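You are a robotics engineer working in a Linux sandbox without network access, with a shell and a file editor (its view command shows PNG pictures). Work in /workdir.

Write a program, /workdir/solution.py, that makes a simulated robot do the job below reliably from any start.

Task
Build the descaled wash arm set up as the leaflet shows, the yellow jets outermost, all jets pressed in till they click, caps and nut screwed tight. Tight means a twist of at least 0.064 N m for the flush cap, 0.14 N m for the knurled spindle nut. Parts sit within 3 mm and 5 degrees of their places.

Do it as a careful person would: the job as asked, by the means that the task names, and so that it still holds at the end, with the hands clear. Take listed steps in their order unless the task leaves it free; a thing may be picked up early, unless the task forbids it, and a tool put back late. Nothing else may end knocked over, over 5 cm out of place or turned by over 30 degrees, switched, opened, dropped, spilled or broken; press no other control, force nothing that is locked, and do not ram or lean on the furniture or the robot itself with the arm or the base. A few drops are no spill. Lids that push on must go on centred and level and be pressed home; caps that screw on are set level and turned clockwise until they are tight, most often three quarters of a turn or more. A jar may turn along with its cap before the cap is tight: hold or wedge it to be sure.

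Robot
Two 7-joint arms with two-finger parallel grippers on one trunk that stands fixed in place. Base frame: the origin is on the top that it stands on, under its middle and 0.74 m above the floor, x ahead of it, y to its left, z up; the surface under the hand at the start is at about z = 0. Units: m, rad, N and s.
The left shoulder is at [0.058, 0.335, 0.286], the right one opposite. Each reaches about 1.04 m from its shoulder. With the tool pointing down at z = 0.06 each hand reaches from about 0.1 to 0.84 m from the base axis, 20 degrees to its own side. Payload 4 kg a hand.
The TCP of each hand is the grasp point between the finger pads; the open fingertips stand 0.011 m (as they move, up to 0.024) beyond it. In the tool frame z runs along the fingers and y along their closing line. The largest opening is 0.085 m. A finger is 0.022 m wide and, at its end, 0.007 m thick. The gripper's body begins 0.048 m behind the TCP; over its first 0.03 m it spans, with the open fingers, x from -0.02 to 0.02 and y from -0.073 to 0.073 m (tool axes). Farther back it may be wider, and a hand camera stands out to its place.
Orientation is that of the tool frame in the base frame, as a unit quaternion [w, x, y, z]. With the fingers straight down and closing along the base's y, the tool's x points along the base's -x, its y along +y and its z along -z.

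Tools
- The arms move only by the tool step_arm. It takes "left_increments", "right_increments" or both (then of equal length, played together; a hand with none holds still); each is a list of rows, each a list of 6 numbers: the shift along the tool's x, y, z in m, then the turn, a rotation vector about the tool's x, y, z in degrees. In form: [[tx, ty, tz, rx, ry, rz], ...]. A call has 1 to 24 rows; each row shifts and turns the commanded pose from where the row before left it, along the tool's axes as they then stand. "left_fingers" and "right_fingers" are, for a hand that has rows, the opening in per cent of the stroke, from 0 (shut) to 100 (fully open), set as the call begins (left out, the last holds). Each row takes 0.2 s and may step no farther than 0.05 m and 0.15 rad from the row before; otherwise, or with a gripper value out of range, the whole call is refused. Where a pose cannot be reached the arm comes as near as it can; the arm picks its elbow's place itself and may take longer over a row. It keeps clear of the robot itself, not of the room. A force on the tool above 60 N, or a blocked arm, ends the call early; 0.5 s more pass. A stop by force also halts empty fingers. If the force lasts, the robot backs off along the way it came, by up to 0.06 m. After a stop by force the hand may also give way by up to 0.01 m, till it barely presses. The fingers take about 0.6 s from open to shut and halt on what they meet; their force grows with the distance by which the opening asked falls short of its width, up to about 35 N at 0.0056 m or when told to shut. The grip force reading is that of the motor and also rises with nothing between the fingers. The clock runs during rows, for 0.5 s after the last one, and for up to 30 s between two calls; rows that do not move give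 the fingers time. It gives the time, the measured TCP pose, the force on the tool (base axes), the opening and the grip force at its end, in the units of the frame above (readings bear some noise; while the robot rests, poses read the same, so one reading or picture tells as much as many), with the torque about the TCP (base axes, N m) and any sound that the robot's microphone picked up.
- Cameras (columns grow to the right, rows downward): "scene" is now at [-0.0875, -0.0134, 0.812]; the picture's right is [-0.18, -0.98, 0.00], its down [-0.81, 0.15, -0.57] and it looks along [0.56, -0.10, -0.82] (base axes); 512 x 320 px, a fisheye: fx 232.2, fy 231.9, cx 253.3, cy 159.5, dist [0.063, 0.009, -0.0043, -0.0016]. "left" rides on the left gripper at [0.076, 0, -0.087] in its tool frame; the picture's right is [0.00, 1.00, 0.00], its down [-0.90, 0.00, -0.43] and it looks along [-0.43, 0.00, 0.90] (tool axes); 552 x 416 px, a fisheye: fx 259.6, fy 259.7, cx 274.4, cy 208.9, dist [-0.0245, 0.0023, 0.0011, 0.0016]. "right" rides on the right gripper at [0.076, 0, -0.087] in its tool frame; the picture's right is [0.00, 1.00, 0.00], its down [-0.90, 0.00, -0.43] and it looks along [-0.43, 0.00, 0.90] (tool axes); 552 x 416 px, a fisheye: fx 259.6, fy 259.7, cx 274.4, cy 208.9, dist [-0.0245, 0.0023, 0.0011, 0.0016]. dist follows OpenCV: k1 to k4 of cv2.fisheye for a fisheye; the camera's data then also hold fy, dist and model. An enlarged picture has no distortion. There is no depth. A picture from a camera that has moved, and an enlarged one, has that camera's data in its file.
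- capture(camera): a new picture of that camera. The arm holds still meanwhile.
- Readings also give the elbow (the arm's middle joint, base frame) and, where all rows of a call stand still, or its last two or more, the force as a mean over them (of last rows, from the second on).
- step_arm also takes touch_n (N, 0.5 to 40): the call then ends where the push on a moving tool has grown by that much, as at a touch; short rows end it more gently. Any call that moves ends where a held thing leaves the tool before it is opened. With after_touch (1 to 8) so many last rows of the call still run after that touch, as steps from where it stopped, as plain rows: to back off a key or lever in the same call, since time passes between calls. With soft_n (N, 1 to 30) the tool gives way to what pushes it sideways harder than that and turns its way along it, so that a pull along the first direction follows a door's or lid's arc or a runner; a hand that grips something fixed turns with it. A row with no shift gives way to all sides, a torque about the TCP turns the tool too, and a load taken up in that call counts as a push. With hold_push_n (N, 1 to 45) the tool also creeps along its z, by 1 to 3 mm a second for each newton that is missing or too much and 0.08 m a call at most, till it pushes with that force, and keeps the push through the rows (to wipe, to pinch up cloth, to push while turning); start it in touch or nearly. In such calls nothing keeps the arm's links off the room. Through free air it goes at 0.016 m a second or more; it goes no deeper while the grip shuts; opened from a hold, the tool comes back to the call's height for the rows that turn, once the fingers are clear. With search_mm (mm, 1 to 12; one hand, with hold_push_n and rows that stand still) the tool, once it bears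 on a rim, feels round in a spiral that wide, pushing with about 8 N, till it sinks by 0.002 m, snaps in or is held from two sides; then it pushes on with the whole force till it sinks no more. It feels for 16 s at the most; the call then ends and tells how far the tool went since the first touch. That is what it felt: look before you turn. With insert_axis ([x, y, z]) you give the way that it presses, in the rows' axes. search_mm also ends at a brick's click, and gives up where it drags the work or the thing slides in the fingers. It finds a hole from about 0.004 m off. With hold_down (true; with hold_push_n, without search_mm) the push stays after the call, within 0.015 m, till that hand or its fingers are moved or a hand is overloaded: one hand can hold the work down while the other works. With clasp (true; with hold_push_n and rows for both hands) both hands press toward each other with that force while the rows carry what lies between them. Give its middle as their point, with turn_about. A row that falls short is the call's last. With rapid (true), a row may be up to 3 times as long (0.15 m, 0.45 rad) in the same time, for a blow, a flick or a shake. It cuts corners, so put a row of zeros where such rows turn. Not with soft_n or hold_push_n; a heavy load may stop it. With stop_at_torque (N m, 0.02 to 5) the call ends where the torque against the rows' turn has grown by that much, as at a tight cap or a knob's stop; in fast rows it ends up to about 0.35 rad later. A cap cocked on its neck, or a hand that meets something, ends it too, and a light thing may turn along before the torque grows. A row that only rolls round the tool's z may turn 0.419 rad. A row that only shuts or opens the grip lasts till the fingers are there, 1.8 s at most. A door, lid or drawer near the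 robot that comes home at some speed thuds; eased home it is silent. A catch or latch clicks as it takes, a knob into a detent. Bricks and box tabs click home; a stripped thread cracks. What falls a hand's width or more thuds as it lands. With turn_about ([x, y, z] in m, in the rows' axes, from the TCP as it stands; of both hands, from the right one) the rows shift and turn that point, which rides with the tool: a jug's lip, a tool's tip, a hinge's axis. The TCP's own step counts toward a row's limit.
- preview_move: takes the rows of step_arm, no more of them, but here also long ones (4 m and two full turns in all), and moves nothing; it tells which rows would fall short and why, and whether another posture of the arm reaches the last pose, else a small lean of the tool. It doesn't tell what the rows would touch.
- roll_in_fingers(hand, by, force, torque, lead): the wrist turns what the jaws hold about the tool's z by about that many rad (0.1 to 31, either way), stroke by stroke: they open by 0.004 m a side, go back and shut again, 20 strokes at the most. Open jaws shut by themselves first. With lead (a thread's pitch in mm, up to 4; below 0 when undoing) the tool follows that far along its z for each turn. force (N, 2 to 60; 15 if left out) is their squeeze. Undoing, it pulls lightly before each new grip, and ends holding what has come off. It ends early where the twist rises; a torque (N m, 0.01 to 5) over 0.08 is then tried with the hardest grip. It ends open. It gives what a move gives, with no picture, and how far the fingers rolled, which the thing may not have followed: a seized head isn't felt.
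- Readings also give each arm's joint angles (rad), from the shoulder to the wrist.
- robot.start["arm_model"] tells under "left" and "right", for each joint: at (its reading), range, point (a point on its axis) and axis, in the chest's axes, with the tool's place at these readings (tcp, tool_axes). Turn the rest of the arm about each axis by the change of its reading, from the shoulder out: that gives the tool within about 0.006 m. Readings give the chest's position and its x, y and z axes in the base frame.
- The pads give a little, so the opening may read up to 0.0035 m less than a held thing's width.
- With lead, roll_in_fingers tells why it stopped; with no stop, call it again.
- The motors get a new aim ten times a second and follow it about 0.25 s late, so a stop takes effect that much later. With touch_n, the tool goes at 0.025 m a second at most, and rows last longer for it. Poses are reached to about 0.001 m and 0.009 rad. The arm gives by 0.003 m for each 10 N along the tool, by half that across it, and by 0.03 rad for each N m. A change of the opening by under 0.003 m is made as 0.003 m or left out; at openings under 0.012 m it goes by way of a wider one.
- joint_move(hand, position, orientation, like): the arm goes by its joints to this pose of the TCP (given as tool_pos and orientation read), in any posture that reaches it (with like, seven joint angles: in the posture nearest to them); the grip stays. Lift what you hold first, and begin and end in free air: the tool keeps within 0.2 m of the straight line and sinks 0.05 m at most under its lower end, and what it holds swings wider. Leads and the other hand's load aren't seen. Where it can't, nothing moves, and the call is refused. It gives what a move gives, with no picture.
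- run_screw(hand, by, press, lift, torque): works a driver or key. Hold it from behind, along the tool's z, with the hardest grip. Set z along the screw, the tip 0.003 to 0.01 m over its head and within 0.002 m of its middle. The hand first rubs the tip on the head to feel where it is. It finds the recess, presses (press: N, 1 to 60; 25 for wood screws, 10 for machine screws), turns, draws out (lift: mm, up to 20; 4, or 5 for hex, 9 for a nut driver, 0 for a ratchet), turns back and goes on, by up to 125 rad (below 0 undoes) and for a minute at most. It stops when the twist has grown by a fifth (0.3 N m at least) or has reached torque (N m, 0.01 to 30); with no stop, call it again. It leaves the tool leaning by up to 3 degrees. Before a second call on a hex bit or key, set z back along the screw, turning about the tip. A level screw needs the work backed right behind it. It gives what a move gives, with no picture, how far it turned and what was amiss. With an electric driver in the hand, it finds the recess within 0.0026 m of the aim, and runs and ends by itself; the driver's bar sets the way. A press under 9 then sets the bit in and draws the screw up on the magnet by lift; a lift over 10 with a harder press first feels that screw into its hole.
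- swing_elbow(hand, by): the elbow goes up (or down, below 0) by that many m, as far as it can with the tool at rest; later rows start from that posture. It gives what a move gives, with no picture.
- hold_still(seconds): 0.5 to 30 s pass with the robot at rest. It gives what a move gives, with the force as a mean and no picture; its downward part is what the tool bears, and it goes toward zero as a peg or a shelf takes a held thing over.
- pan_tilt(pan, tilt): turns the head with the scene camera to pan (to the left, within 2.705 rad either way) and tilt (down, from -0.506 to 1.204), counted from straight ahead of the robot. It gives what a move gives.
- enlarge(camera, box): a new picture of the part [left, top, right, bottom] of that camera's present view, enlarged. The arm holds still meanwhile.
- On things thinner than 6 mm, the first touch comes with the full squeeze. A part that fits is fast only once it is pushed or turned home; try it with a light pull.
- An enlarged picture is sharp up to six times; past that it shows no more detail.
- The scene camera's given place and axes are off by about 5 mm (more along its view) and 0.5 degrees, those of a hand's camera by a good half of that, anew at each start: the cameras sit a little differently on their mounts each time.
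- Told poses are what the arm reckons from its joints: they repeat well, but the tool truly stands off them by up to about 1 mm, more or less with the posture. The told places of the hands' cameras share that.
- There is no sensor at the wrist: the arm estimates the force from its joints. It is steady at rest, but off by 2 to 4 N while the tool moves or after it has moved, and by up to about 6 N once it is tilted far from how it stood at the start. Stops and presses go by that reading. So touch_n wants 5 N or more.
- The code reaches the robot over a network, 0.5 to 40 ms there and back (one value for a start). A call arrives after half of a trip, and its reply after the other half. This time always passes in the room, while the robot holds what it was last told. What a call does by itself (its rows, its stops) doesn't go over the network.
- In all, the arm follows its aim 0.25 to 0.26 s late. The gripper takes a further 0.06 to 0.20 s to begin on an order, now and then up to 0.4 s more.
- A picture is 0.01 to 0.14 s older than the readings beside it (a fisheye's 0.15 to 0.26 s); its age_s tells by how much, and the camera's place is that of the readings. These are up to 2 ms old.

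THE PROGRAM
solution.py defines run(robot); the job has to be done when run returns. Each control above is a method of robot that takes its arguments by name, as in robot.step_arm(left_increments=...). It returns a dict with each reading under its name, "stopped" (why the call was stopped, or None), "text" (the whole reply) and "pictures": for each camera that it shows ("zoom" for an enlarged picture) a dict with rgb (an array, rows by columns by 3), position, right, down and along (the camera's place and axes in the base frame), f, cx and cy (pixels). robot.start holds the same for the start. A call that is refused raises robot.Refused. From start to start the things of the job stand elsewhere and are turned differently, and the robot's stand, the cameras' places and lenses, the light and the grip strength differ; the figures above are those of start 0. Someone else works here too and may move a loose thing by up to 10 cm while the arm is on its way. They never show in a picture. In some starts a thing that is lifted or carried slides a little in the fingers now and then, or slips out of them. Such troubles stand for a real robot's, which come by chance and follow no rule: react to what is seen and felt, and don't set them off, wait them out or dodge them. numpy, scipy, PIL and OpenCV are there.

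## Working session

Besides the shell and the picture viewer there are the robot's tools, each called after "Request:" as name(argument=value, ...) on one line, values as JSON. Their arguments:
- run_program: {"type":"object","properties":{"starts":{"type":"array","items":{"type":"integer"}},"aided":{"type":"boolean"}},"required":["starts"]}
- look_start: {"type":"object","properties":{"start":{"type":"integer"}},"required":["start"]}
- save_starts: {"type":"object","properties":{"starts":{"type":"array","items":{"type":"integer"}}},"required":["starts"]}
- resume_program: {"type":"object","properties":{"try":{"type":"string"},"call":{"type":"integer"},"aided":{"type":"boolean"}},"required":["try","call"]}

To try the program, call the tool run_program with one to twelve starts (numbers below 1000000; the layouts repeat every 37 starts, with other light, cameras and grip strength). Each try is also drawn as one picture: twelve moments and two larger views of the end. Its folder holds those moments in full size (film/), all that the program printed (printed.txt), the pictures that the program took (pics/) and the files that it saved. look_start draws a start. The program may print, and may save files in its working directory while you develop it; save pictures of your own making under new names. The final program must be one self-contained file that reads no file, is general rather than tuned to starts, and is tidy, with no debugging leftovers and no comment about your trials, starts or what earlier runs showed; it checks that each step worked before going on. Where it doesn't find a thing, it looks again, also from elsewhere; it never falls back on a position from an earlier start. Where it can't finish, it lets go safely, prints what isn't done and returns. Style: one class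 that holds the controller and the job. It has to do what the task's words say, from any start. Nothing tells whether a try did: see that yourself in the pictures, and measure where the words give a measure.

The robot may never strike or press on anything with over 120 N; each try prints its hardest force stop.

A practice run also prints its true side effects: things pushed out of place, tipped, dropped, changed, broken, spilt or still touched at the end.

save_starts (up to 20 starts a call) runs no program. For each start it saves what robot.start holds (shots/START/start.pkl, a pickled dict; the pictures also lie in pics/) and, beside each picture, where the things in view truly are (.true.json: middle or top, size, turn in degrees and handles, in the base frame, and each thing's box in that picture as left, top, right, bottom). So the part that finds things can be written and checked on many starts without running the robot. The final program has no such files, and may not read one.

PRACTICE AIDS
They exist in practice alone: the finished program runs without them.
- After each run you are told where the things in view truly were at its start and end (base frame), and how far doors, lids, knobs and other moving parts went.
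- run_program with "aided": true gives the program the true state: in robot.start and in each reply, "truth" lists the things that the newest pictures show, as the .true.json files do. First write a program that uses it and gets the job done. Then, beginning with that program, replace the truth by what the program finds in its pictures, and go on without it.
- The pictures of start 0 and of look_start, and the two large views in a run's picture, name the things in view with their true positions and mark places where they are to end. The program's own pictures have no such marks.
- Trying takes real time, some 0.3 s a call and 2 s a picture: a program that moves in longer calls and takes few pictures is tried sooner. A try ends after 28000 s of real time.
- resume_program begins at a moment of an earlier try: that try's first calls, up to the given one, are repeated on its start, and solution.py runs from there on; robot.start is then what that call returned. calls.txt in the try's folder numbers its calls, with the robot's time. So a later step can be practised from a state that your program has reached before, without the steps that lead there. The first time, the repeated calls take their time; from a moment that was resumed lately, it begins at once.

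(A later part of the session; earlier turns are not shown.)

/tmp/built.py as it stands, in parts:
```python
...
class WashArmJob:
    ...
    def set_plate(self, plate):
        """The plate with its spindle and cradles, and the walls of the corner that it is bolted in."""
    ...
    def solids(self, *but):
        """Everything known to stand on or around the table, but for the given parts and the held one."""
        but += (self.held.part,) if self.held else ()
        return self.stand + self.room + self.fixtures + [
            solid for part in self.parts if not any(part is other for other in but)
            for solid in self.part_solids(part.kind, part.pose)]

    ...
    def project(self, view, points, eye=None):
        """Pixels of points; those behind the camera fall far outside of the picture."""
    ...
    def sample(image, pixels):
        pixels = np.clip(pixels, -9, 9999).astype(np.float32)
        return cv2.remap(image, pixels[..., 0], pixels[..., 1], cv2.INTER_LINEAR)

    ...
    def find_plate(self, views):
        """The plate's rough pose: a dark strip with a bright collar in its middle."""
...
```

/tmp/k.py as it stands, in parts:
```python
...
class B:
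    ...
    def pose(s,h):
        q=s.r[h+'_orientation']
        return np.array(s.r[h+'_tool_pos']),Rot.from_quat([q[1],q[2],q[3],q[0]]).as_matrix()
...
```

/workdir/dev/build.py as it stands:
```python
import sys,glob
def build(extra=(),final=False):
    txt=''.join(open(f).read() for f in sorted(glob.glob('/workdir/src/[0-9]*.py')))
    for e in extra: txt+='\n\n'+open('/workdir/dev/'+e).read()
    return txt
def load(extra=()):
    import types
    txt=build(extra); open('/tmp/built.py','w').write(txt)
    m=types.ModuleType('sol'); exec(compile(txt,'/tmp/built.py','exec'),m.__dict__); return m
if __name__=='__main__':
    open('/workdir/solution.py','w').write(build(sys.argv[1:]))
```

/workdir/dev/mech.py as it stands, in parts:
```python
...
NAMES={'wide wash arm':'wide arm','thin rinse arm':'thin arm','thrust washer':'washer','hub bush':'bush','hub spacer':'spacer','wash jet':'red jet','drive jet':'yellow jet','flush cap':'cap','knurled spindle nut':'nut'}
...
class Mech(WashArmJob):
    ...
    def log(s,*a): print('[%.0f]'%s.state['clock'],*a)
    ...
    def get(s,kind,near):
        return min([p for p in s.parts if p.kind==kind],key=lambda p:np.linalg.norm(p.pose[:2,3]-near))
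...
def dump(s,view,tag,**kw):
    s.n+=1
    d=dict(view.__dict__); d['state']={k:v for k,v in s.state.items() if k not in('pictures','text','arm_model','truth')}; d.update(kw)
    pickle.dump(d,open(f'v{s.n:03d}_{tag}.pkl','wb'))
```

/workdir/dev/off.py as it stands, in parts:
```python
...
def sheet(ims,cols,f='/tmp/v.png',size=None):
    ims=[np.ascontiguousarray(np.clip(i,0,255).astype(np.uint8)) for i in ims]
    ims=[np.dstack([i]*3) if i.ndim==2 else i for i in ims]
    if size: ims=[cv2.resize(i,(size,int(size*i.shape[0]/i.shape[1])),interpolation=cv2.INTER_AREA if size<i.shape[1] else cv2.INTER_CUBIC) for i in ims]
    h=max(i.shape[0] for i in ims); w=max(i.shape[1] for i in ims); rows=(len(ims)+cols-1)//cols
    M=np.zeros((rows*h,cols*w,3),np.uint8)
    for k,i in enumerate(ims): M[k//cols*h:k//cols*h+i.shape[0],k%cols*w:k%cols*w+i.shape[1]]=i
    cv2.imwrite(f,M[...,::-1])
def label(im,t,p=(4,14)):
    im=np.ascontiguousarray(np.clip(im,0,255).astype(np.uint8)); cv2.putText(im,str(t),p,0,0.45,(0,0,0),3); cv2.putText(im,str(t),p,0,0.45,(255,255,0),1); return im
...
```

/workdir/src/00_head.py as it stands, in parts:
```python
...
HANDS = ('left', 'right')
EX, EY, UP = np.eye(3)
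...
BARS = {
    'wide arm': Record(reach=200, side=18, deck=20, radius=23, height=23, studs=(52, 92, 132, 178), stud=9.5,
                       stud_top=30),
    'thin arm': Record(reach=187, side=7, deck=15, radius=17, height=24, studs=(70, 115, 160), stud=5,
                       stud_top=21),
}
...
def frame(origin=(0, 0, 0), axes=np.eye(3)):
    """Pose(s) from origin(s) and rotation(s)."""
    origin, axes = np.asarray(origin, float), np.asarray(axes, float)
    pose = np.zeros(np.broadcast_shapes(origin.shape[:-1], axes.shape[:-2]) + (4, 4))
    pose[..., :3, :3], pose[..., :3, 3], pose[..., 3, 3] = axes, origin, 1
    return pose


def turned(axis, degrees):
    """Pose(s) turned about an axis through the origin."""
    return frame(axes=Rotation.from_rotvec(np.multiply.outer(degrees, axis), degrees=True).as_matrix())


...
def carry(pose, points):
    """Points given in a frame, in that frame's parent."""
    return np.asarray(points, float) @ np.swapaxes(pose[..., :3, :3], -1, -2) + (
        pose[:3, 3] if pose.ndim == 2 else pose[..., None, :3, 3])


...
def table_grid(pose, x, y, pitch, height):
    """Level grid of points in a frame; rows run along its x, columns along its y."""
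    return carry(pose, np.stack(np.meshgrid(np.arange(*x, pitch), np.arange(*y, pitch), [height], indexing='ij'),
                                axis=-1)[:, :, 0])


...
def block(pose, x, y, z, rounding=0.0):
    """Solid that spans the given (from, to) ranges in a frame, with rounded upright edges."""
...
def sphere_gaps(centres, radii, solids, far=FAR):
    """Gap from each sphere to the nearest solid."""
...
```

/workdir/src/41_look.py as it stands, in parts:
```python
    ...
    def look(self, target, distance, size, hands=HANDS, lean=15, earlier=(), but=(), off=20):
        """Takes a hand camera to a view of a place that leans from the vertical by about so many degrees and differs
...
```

```bash
cd /workdir && cat >> src/41_look.py <<'E'

    def in_view(self, view, points, but=()):
        """Whether points lie well inside a picture with nothing in front of them."""
        free = cv2.erode(view.free, np.ones((25, 25), np.uint8), borderValue=0)
        seen = self.sample(free, self.project(view, points)[None])[0] > 0
        tall = [solid for solid in self.solids(*but) if solid.high[2] > 50]
        for share in np.linspace(0.03, 0.8, 40) ** 1.5:
            seen &= sphere_gaps(points + share * (view.told[:3, 3] - points), 0, tall, 5.0) > 0
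        return seen

    def sweep(self, cells, lean, most):
        """Yields pictures that between them show the given points of the table."""
        for _ in range(most):
            if len(cells) < 4:
                return
            corner = cells[np.argmin(carry(np.linalg.inv(self.plate), cells) @ (0.3, 1, 0))]
            near = np.linalg.norm(cells - corner, axis=1) < 400
            target = (cells[near].mean(axis=0) + (cells[near].min(axis=0) + cells[near].max(axis=0)) / 2) / 2
            view = self.look(target, 400, 500, lean=lean, off=10)
            cells = cells[np.linalg.norm(cells - target, axis=1) > 70]
            if view:
                yield view
                cells = cells[~self.in_view(view, cells)] if len(cells) else cells

    def table_cells(self, beyond=0):
        """Points all over the part of the table where things may lie."""
        cells = table_grid(self.plate, (-260, 380 + beyond), (-500 - beyond, 521 + beyond / 3), 20, 12).reshape(-1, 3)
        return cells[sphere_gaps(cells, 0, [solid for solid in self.solids() if solid.high[2] > 60], 20.0) > 10]
E
cat > dev/d1.py <<'E'
def gather(s,r=None):
    for t in (r or s.last).get('truth',[]):
        if t['name'] in NAMES: s.known[(t['name'],tuple(np.round(t['centre'],2)))]=t
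class Data(Mech):
    def call(s,name,**a):
        r=Mech.call(s,name,**a)
        if r.get('pictures'): s.last=r
        return r
def run(robot):
    s=Data(robot); s.known={}; gather(s,robot.start)
    sc,P=s.find_plate(s.lenses.values()); s.set_plate(P)
    s.fixtures=[block(P@frame((250,-80,0))@turned(EY,29),(0,200),(-260,260),(0,330))]
    s.parts=[Record(kind=k,pose=p) for k,p in map(from_truth,s.known.values())]
    for h in HANDS:
        vs=[]
        for y,z,d,size in ((0,40,330,450),(150,20,200,200),(0,40,330,450),(0,70,220,230),(-150,20,200,200)):
            v=s.look(carry(P,(0,y,z)),d,size,[h],25,vs)
            s.log('calib',h,y,v and v.told[:3,3])
            if v: vs.append(v); gather(s); dump(s,v,'calib',plate=P,truth=s.last['truth'])
    for v in s.sweep(s.table_cells(),10,11):
        s.log('sweep',v.camera,v.told[:3,3]); gather(s); dump(s,v,'sweep',truth=s.last['truth'])
    s.parts=[Record(kind=k,pose=p) for k,p in map(from_truth,s.known.values())]
    s.log(len(s.parts),'parts')
    for n,p in sorted(enumerate(s.parts),key=lambda e:e[1].pose[1,3]):
        vs=[]; bar=p.kind in BARS
        for k in range(2):
            v=s.look(carry(p.pose,(0,0,12))+s.random.normal(0,2,3),330 if bar else 240,450 if bar else 110,[vs[0].camera] if vs else HANDS,25,vs,[p])
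            s.log(p.kind,v and v.told[:3,3])
            if v: vs.append(v); dump(s,v,'part',truth=s.last['truth'],kind=p.kind,pose=p.pose,number=n)
    pickle.dump(list(s.known.values()),open('known.pkl','wb'))
E
python3 dev/build.py mech.py d1.py
```

```text
(no output)
```

Request:
run_program(starts=[2,4], aided=true)

```text
start 2: the program ran to its end; ended at 319 s after 183 calls; force stops 0; side effects: none; picture: runs/021_start2/film.png
truly, at the start (base frame, m): wide wash arm middle [0.388, -0.02, 0.029], turned -89.0 degrees; thin rinse arm middle [0.458, -0.018, 0.026], turned -89.0 degrees; thrust washer middle [0.129, 0.194, 0.004], turned -171.0 degrees; thrust washer middle [0.208, 0.092, 0.004], turned -104.0 degrees; hub bush middle [0.352, 0.34, 0.022], turned 28.0 degrees; hub bush middle [0.392, 0.447, 0.014], turned 132.0 degrees; hub spacer middle [0.143, 0.054, 0.012], turned 51.0 degrees; drive jet middle [0.166, -0.349, 0.01], turned -87.0 degrees; wash jet middle [0.249, -0.426, 0.01], turned -113.0 degrees; wash jet middle [0.415, -0.242, 0.009], turned 87.0 degrees; wash jet middle [0.163, -0.106, 0.01], turned -96.0 degrees; wash jet middle [0.281, -0.096, 0.02], turned -21.0 degrees; drive jet middle [0.327, -0.409, 0.009], turned -117.0 degrees; flush cap middle [0.102, -0.13, 0.009], turned -70.0 degrees; flush cap middle [0.315, -0.344, 0.017], turned 27.0 degrees; knurled spindle nut middle [0.494, 0.339, 0.015], turned -68.0 degrees
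truly, at the end (base frame, m): wide wash arm middle [0.388, -0.02, 0.029], turned -89.0 degrees; thin rinse arm middle [0.458, -0.018, 0.026], turned -89.0 degrees; thrust washer middle [0.129, 0.194, 0.004], turned -171.0 degrees; thrust washer middle [0.208, 0.092, 0.004], turned -104.0 degrees; hub bush middle [0.352, 0.34, 0.022], turned 28.0 degrees; hub bush middle [0.392, 0.447, 0.014], turned 132.0 degrees; hub spacer middle [0.143, 0.054, 0.012], turned 51.0 degrees; drive jet middle [0.166, -0.349, 0.01], turned -87.0 degrees; wash jet middle [0.249, -0.426, 0.01], turned -113.0 degrees; wash jet middle [0.415, -0.242, 0.009], turned 87.0 degrees; wash jet middle [0.163, -0.106, 0.01], turned -96.0 degrees; wash jet middle [0.281, -0.096, 0.02], turned -21.0 degrees; drive jet middle [0.327, -0.409, 0.009], turned -117.0 degrees; flush cap middle [0.102, -0.13, 0.009], turned -70.0 degrees; flush cap middle [0.315, -0.344, 0.017], turned 27.0 degrees; knurled spindle nut middle [0.494, 0.339, 0.015], turned -68.0 degrees
[14] calib left 0 [ 155.8 -110.1  338.3]
[21] calib left 150 [187.2 126.4 205. ]
[35] calib left 0 [394.  -68.5 338.6]
[41] calib left 0 [309.4  60.3 269.1]
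[49] calib left -150 [ 305.8 -243.9  200.6]
[68] calib right 0 [377.3 -67.8 345.5]
[74] calib right 150 [177.2 130.1 201.1]
[92] calib right 0 [163.4 -95.4 346.3]
[97] calib right 0 [269.9  56.9 276.3]
[103] calib right -150 [ 302.6 -233.9  205.5]
[106] sweep right [ 288.  -344.2  398.7]
[110] sweep right [ 396.9 -241.3  398.6]
[114] sweep right [ 199.2 -187.7  398.3]
[116] sweep right [ 182.8 -191.8  398.2]
[118] sweep right [ 182.8 -191.9  398.3]
[120] sweep right [ 182.8 -191.9  398.3]
[122] sweep right [ 182.8 -191.9  398.3]
[124] sweep right [ 182.8 -191.9  398.3]
[126] sweep right [ 182.8 -191.9  398.3]
[128] sweep right [ 182.8 -191.9  398.3]
[130] sweep right [ 182.8 -191.9  398.3]
[130] 16 parts
[134] red jet [ 237.  -333.   231.4]
[140] red jet [ 318.6 -478.   230.2]
[144] yellow jet [ 347.3 -506.1  230.7]
[149] yellow jet [ 425.7 -371.2  228.2]
[152] cap [ 415.8 -344.1  237.8]
[159] cap [ 297.5 -444.6  236.4]
[162] yellow jet [ 217.7 -427.3  233.6]
[178] yellow jet [ 218.4 -272.7  234.5]
[180] red jet [ 336.6 -174.1  225.6]
[186] red jet [ 494.9 -178.7  225.2]
[191] cap [124.8 -42.2 231.6]
[204] cap [ 175.  -185.8  236. ]
[206] red jet [ 233.7 -161.   233.7]
[216] red jet [212.4 -14.9 229.5]
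[221] red jet [233.4  -2.6 235.6]
[229] red jet [380.4 -97.5 237.3]
[234] wide arm [ 480.1 -104.5  329.7]
[240] wide arm [258.7  25.2 323.7]
[243] thin arm [320.  -16.6 325.2]
[250] thin arm [484.1 118.9 329.4]
[255] spacer [133.  142.6 236. ]
[265] spacer [244.9  55.2 231.6]
[268] washer [302.1  60.3 229.1]
[276] washer [159.2 181.5 228.6]
[280] washer [212.5 219.6 235.1]
[288] washer [114.5 102.9 233.8]
[294] bush [266.5 304.8 243.8]
[301] bush [421.3 279.2 244.6]
[304] nut [537.1 257.9 238.9]
[310] nut [403.9 366.8 237.3]
[313] bush [303.  438.8 235.8]
[319] bush [463.2 387.5 241. ]

start 4: the program ran to its end; ended at 338 s after 187 calls; force stops 0; side effects: none; picture: runs/021_start4/film.png
truly, at the start (base frame, m): wide wash arm middle [0.358, 0.08, 0.029], turned -90.0 degrees; thin rinse arm middle [0.454, 0.077, 0.021], turned -84.0 degrees; thrust washer middle [0.12, 0.115, 0.004], turned -138.0 degrees; thrust washer middle [0.463, 0.324, 0.009], turned 116.0 degrees; hub bush middle [0.331, 0.512, 0.014], turned -137.0 degrees; hub bush middle [0.234, 0.373, 0.022], turned -5.0 degrees; hub spacer middle [0.332, 0.318, 0.02], turned 119.0 degrees; drive jet middle [0.357, -0.219, 0.018], turned -66.0 degrees; wash jet middle [0.468, -0.141, 0.01], turned 14.0 degrees; wash jet middle [0.209, -0.308, 0.01], turned 42.0 degrees; wash jet middle [0.279, -0.323, 0.009], turned 123.0 degrees; wash jet middle [0.451, -0.296, 0.01], turned -82.0 degrees; drive jet middle [0.518, -0.309, 0.01], turned -104.0 degrees; flush cap middle [0.354, -0.338, 0.009], turned 96.0 degrees; flush cap middle [0.125, -0.213, 0.009], turned -90.0 degrees; knurled spindle nut middle [0.255, 0.421, 0.019], turned 13.0 degrees
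truly, at the end (base frame, m): wide wash arm middle [0.358, 0.08, 0.029], turned -90.0 degrees; thin rinse arm middle [0.454, 0.077, 0.021], turned -84.0 degrees; thrust washer middle [0.12, 0.115, 0.004], turned -138.0 degrees; thrust washer middle [0.463, 0.324, 0.009], turned 116.0 degrees; hub bush middle [0.331, 0.512, 0.014], turned -137.0 degrees; hub bush middle [0.234, 0.373, 0.022], turned -5.0 degrees; hub spacer middle [0.332, 0.318, 0.02], turned 119.0 degrees; drive jet middle [0.357, -0.219, 0.018], turned -66.0 degrees; wash jet middle [0.468, -0.141, 0.01], turned 14.0 degrees; wash jet middle [0.209, -0.308, 0.01], turned 42.0 degrees; wash jet middle [0.279, -0.323, 0.009], turned 123.0 degrees; wash jet middle [0.451, -0.296, 0.01], turned -82.0 degrees; drive jet middle [0.518, -0.309, 0.01], turned -104.0 degrees; flush cap middle [0.354, -0.338, 0.009], turned 96.0 degrees; flush cap middle [0.125, -0.213, 0.009], turned -90.0 degrees; knurled spindle nut middle [0.255, 0.421, 0.019], turned 13.0 degrees
[0] refused it found no way there; nothing moved
[15] calib left 0 [125.6 127.6 338.5]
[24] calib left 150 [337.  199.8 200.7]
[32] calib left 0 [368.9  47.3 348.1]
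[36] calib left 0 [200.1  -6.5 263.8]
[53] calib left -150 [ 313.6 -121.3  204.6]
[76] calib right 0 [127.   31.6 339.2]
[83] calib right 150 [333.8 226.9 205.6]
[89] calib right 0 [365.7 -10.3 339.2]
[99] calib right 0 [211.7 160.6 269.8]
[114] calib right -150 [ 243.7 -153.7  201.5]
[123] sweep right [ 261.3 -173.4  397.8]
[133] sweep right [ 162.6 -271.4  399. ]
[138] sweep right [   1.  -151.3  388.3]
[141] sweep right [ -39.8 -195.5  387.9]
[143] sweep right [ -34.7 -191.9  387.9]
[145] sweep right [ -34.7 -191.8  387.9]
[147] sweep right [ -34.7 -191.8  387.9]
[149] sweep right [ -34.7 -191.9  387.9]
[151] sweep right [ -34.7 -191.8  387.9]
[153] sweep right [ -34.7 -191.9  387.9]
[155] sweep right [ -34.7 -191.9  387.9]
[155] 16 parts
[159] cap [ 369.5 -241.2  228. ]
[165] cap [ 451.9 -373.9  227.2]
[172] red jet [ 326.1 -399.7  230.6]
[177] red jet [ 383.1 -249.9  211.2]
[182] red jet [ 293.8 -335.9  229.4]
[197] red jet [ 197.7 -219.1  230.4]
[201] yellow jet [ 442.4 -244.1  228.9]
[206] yellow jet [ 589.2 -364.6  234.5]
[209] red jet [ 535.2 -329.2  229.8]
[214] red jet [ 372.1 -230.9  225.7]
[217] cap [ 195.3 -161.8  236.5]
[221] cap [  63.  -121.8  221.1]
[226] yellow jet [ 349.3 -126.4  237.3]
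[236] yellow jet [ 459.5 -218.4  235. ]
[241] red jet [ 516.  -228.1  229.1]
[247] red jet [541.7 -76.  224.9]
[251] thin arm [542.2   0.3 330.8]
[256] thin arm [311.7  77.7 322.1]
[261] wide arm [249.2 169.2 324.9]
[267] wide arm [464.8 169.  326.6]
[273] washer [141.6 204.6 234.5]
[284] washer [215.6  79.4 225.6]
[287] spacer [376.  235.6 244.5]
[293] spacer [248.1 345.4 240.4]
[295] washer [376.3 353.4 236.4]
[302] washer [501.6 247.4 239.4]
[305] bush [316.8 335.8 244.4]
[319] bush [202.6 251.7 227.8]
[322] nut [213.1 340.2 242.8]
[331] nut [347.4 418.8 237.9]
[334] bush [395.1 454.4 238. ]
[338] bush [254.  478.9 234.9]
```

```bash
cd /workdir && cat >> dev/off.py <<'E'
def views(run,tag='*'):
    return [Record(**pickle.load(open(f,'rb'))) for f in sorted(glob.glob(f'/workdir/runs/{run}/v*_{tag}.pkl'))]
E
cat > /tmp/a.py <<'E'
from off import *
vs=views('021_start2','calib')[:5]+views('021_start2','sweep')[:4]+views('021_start4','sweep')[:3]
sheet([v.rgb*(0.6+0.4*v.free[...,None]) for v in vs],4,size=480)
vs=views('021_start2','part')
sheet([label(v.rgb*(0.6+0.4*v.free[...,None]),v.kind) for v in vs],8,'/tmp/w.png',size=245)
E
./pp /tmp/a.py
```

```text
(no output)
```

View /tmp/v.png

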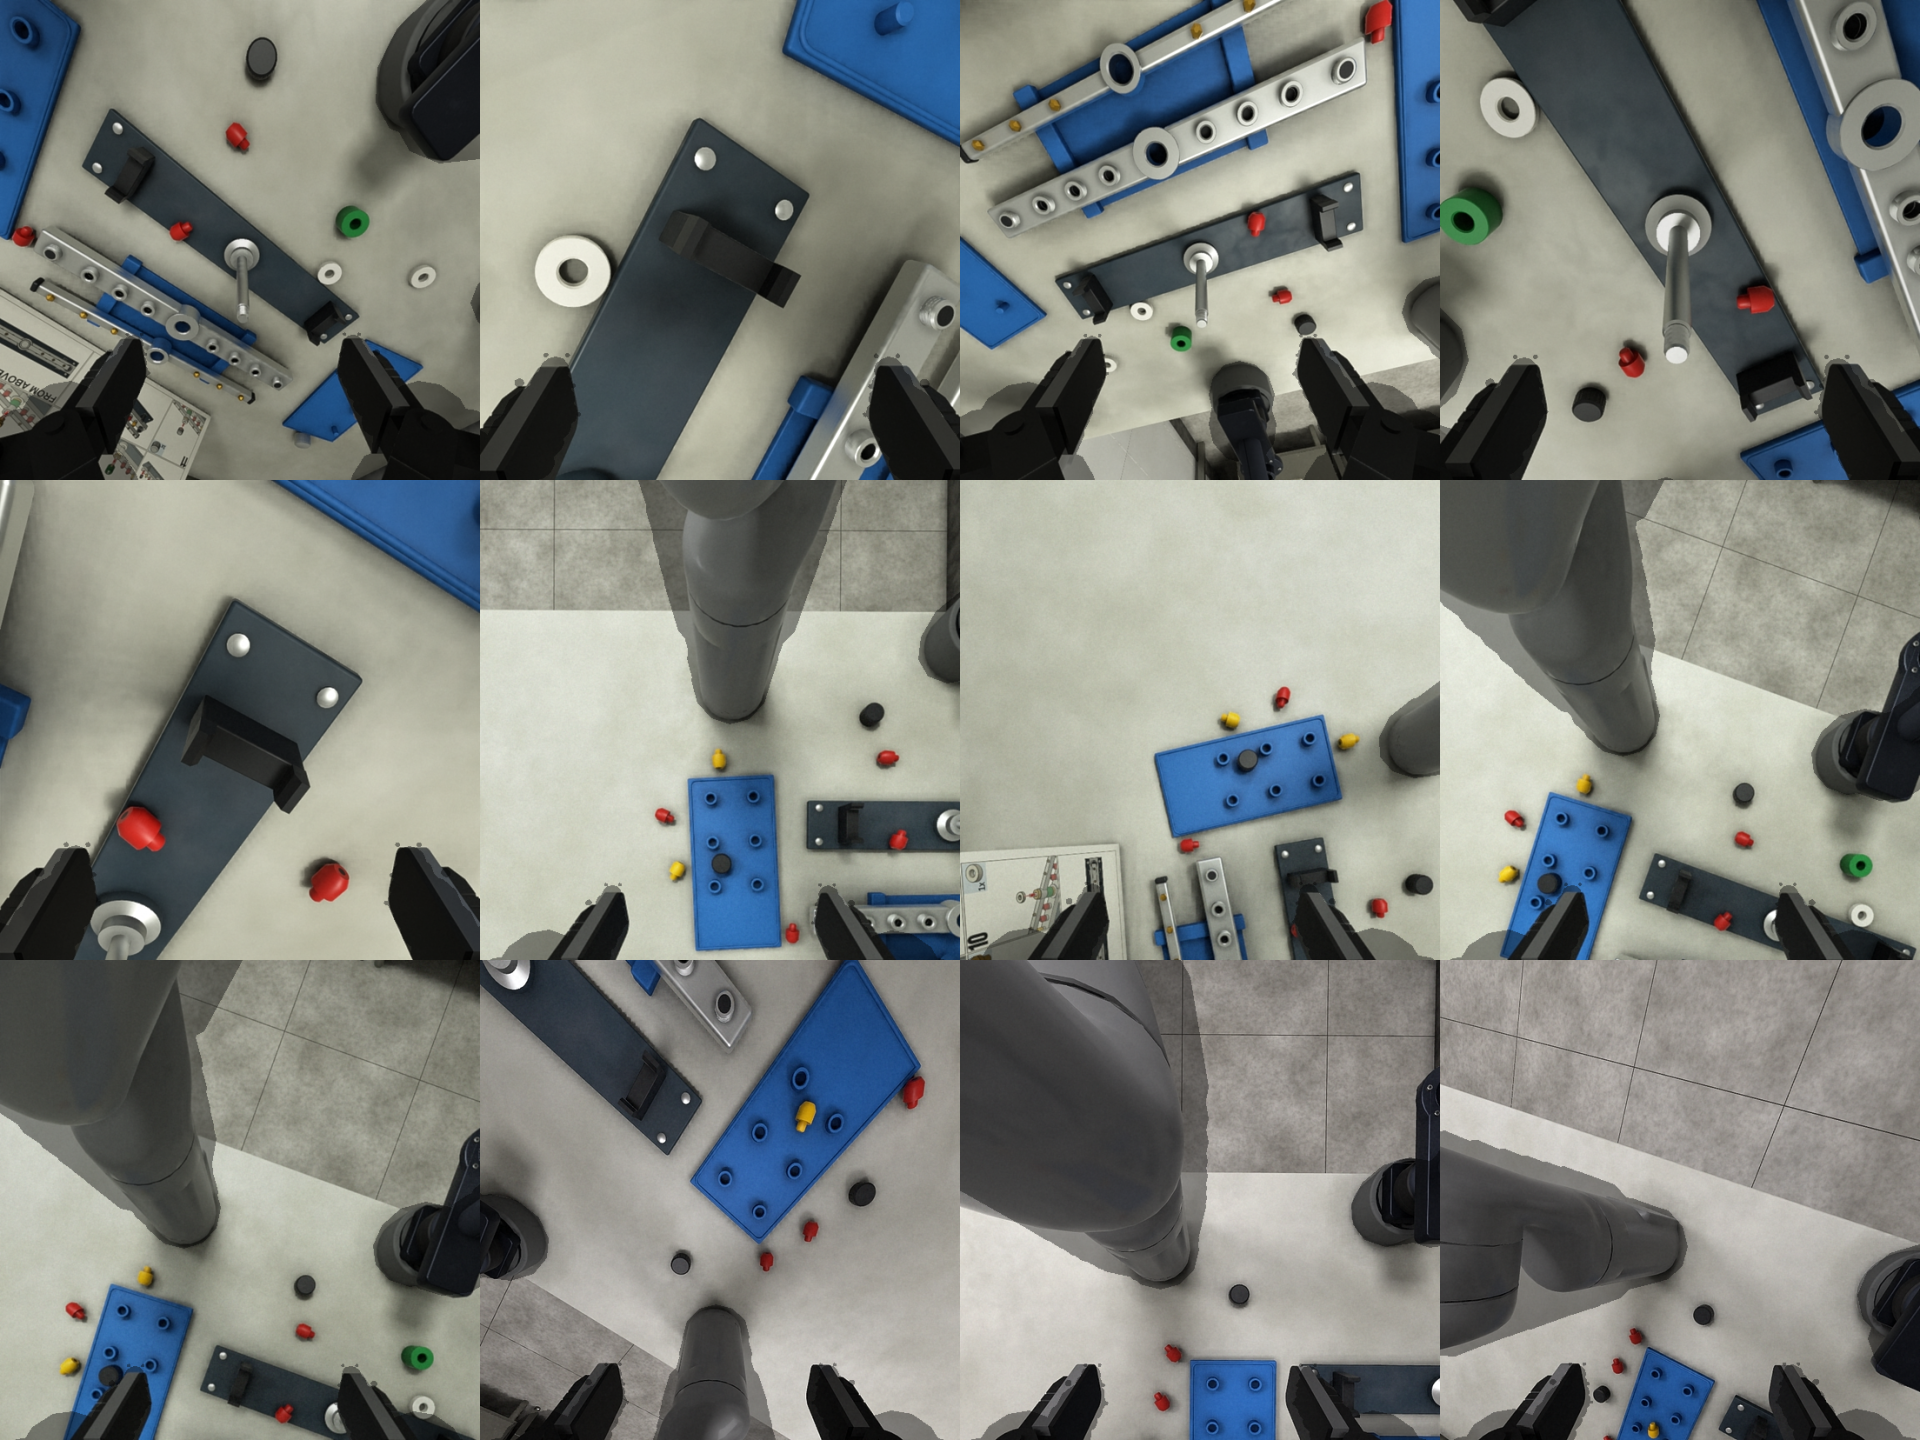

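View /tmp/w.png

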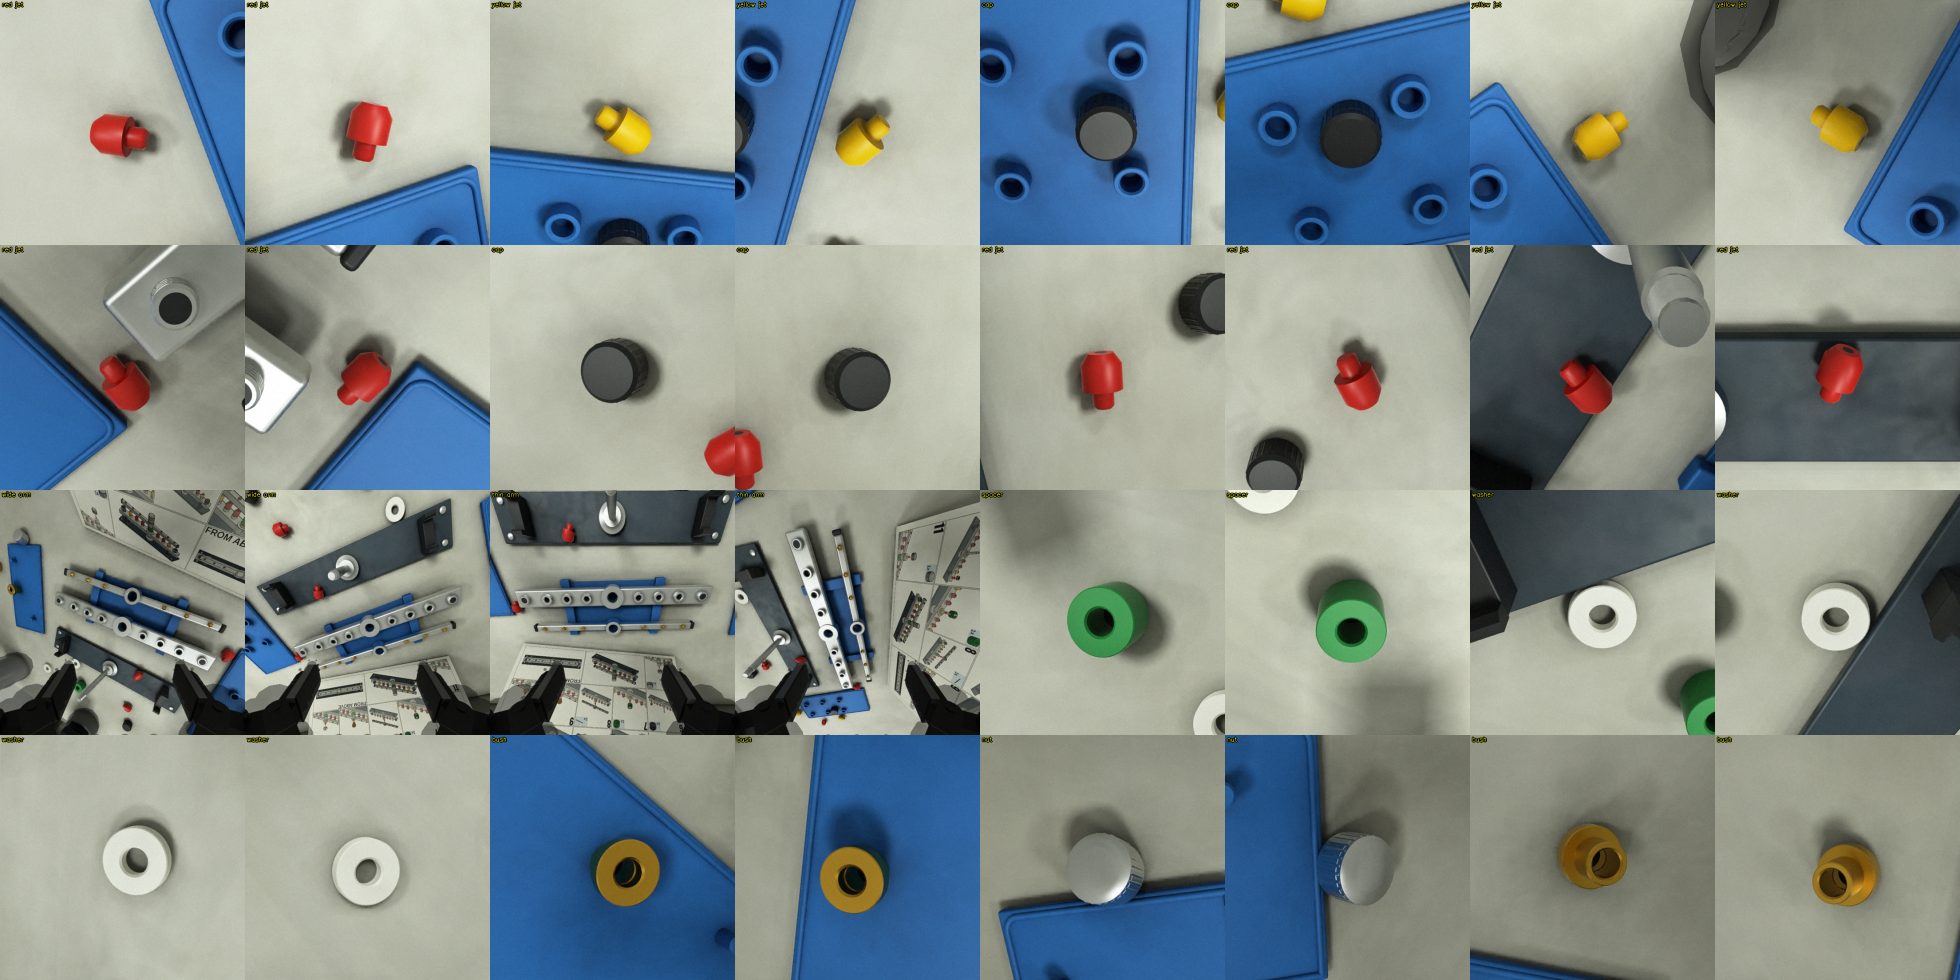

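```bash
cd /workdir && python3 - <<'E'
p='src/41_look.py'; t=open(p).read()
t=t[:t.index("\n    def in_view")]
open(p,'w').write(t)
p='dev/d1.py'; t=open(p).read()
t=t.replace("""    for v in s.sweep(s.table_cells(),10,11):
        s.log('sweep',v.camera,v.told[:3,3]); gather(s); dump(s,v,'sweep',truth=s.last['truth'])
""","""    for x,y in ((-70,-360),(210,-360),(210,-120),(-90,-120),(-90,120),(210,120),(210,360),(-70,360)):
        v=s.look(carry(P,(x,y,10)),380,480,lean=8,off=10)
        if v: gather(s); dump(s,v,'sweep',truth=s.last['truth'])
        else: s.log('no sweep',x,y)
""")
t=t.replace("            s.log('calib',h,y,v and v.told[:3,3])\n","            if not v: s.log('no calib',h,y)\n").replace("            s.log(p.kind,v and v.told[:3,3])\n","            if not v: s.log('no view',p.kind)\n")
open(p,'w').write(t)
E
python3 dev/build.py mech.py d1.py
```

```text
(no output)
```

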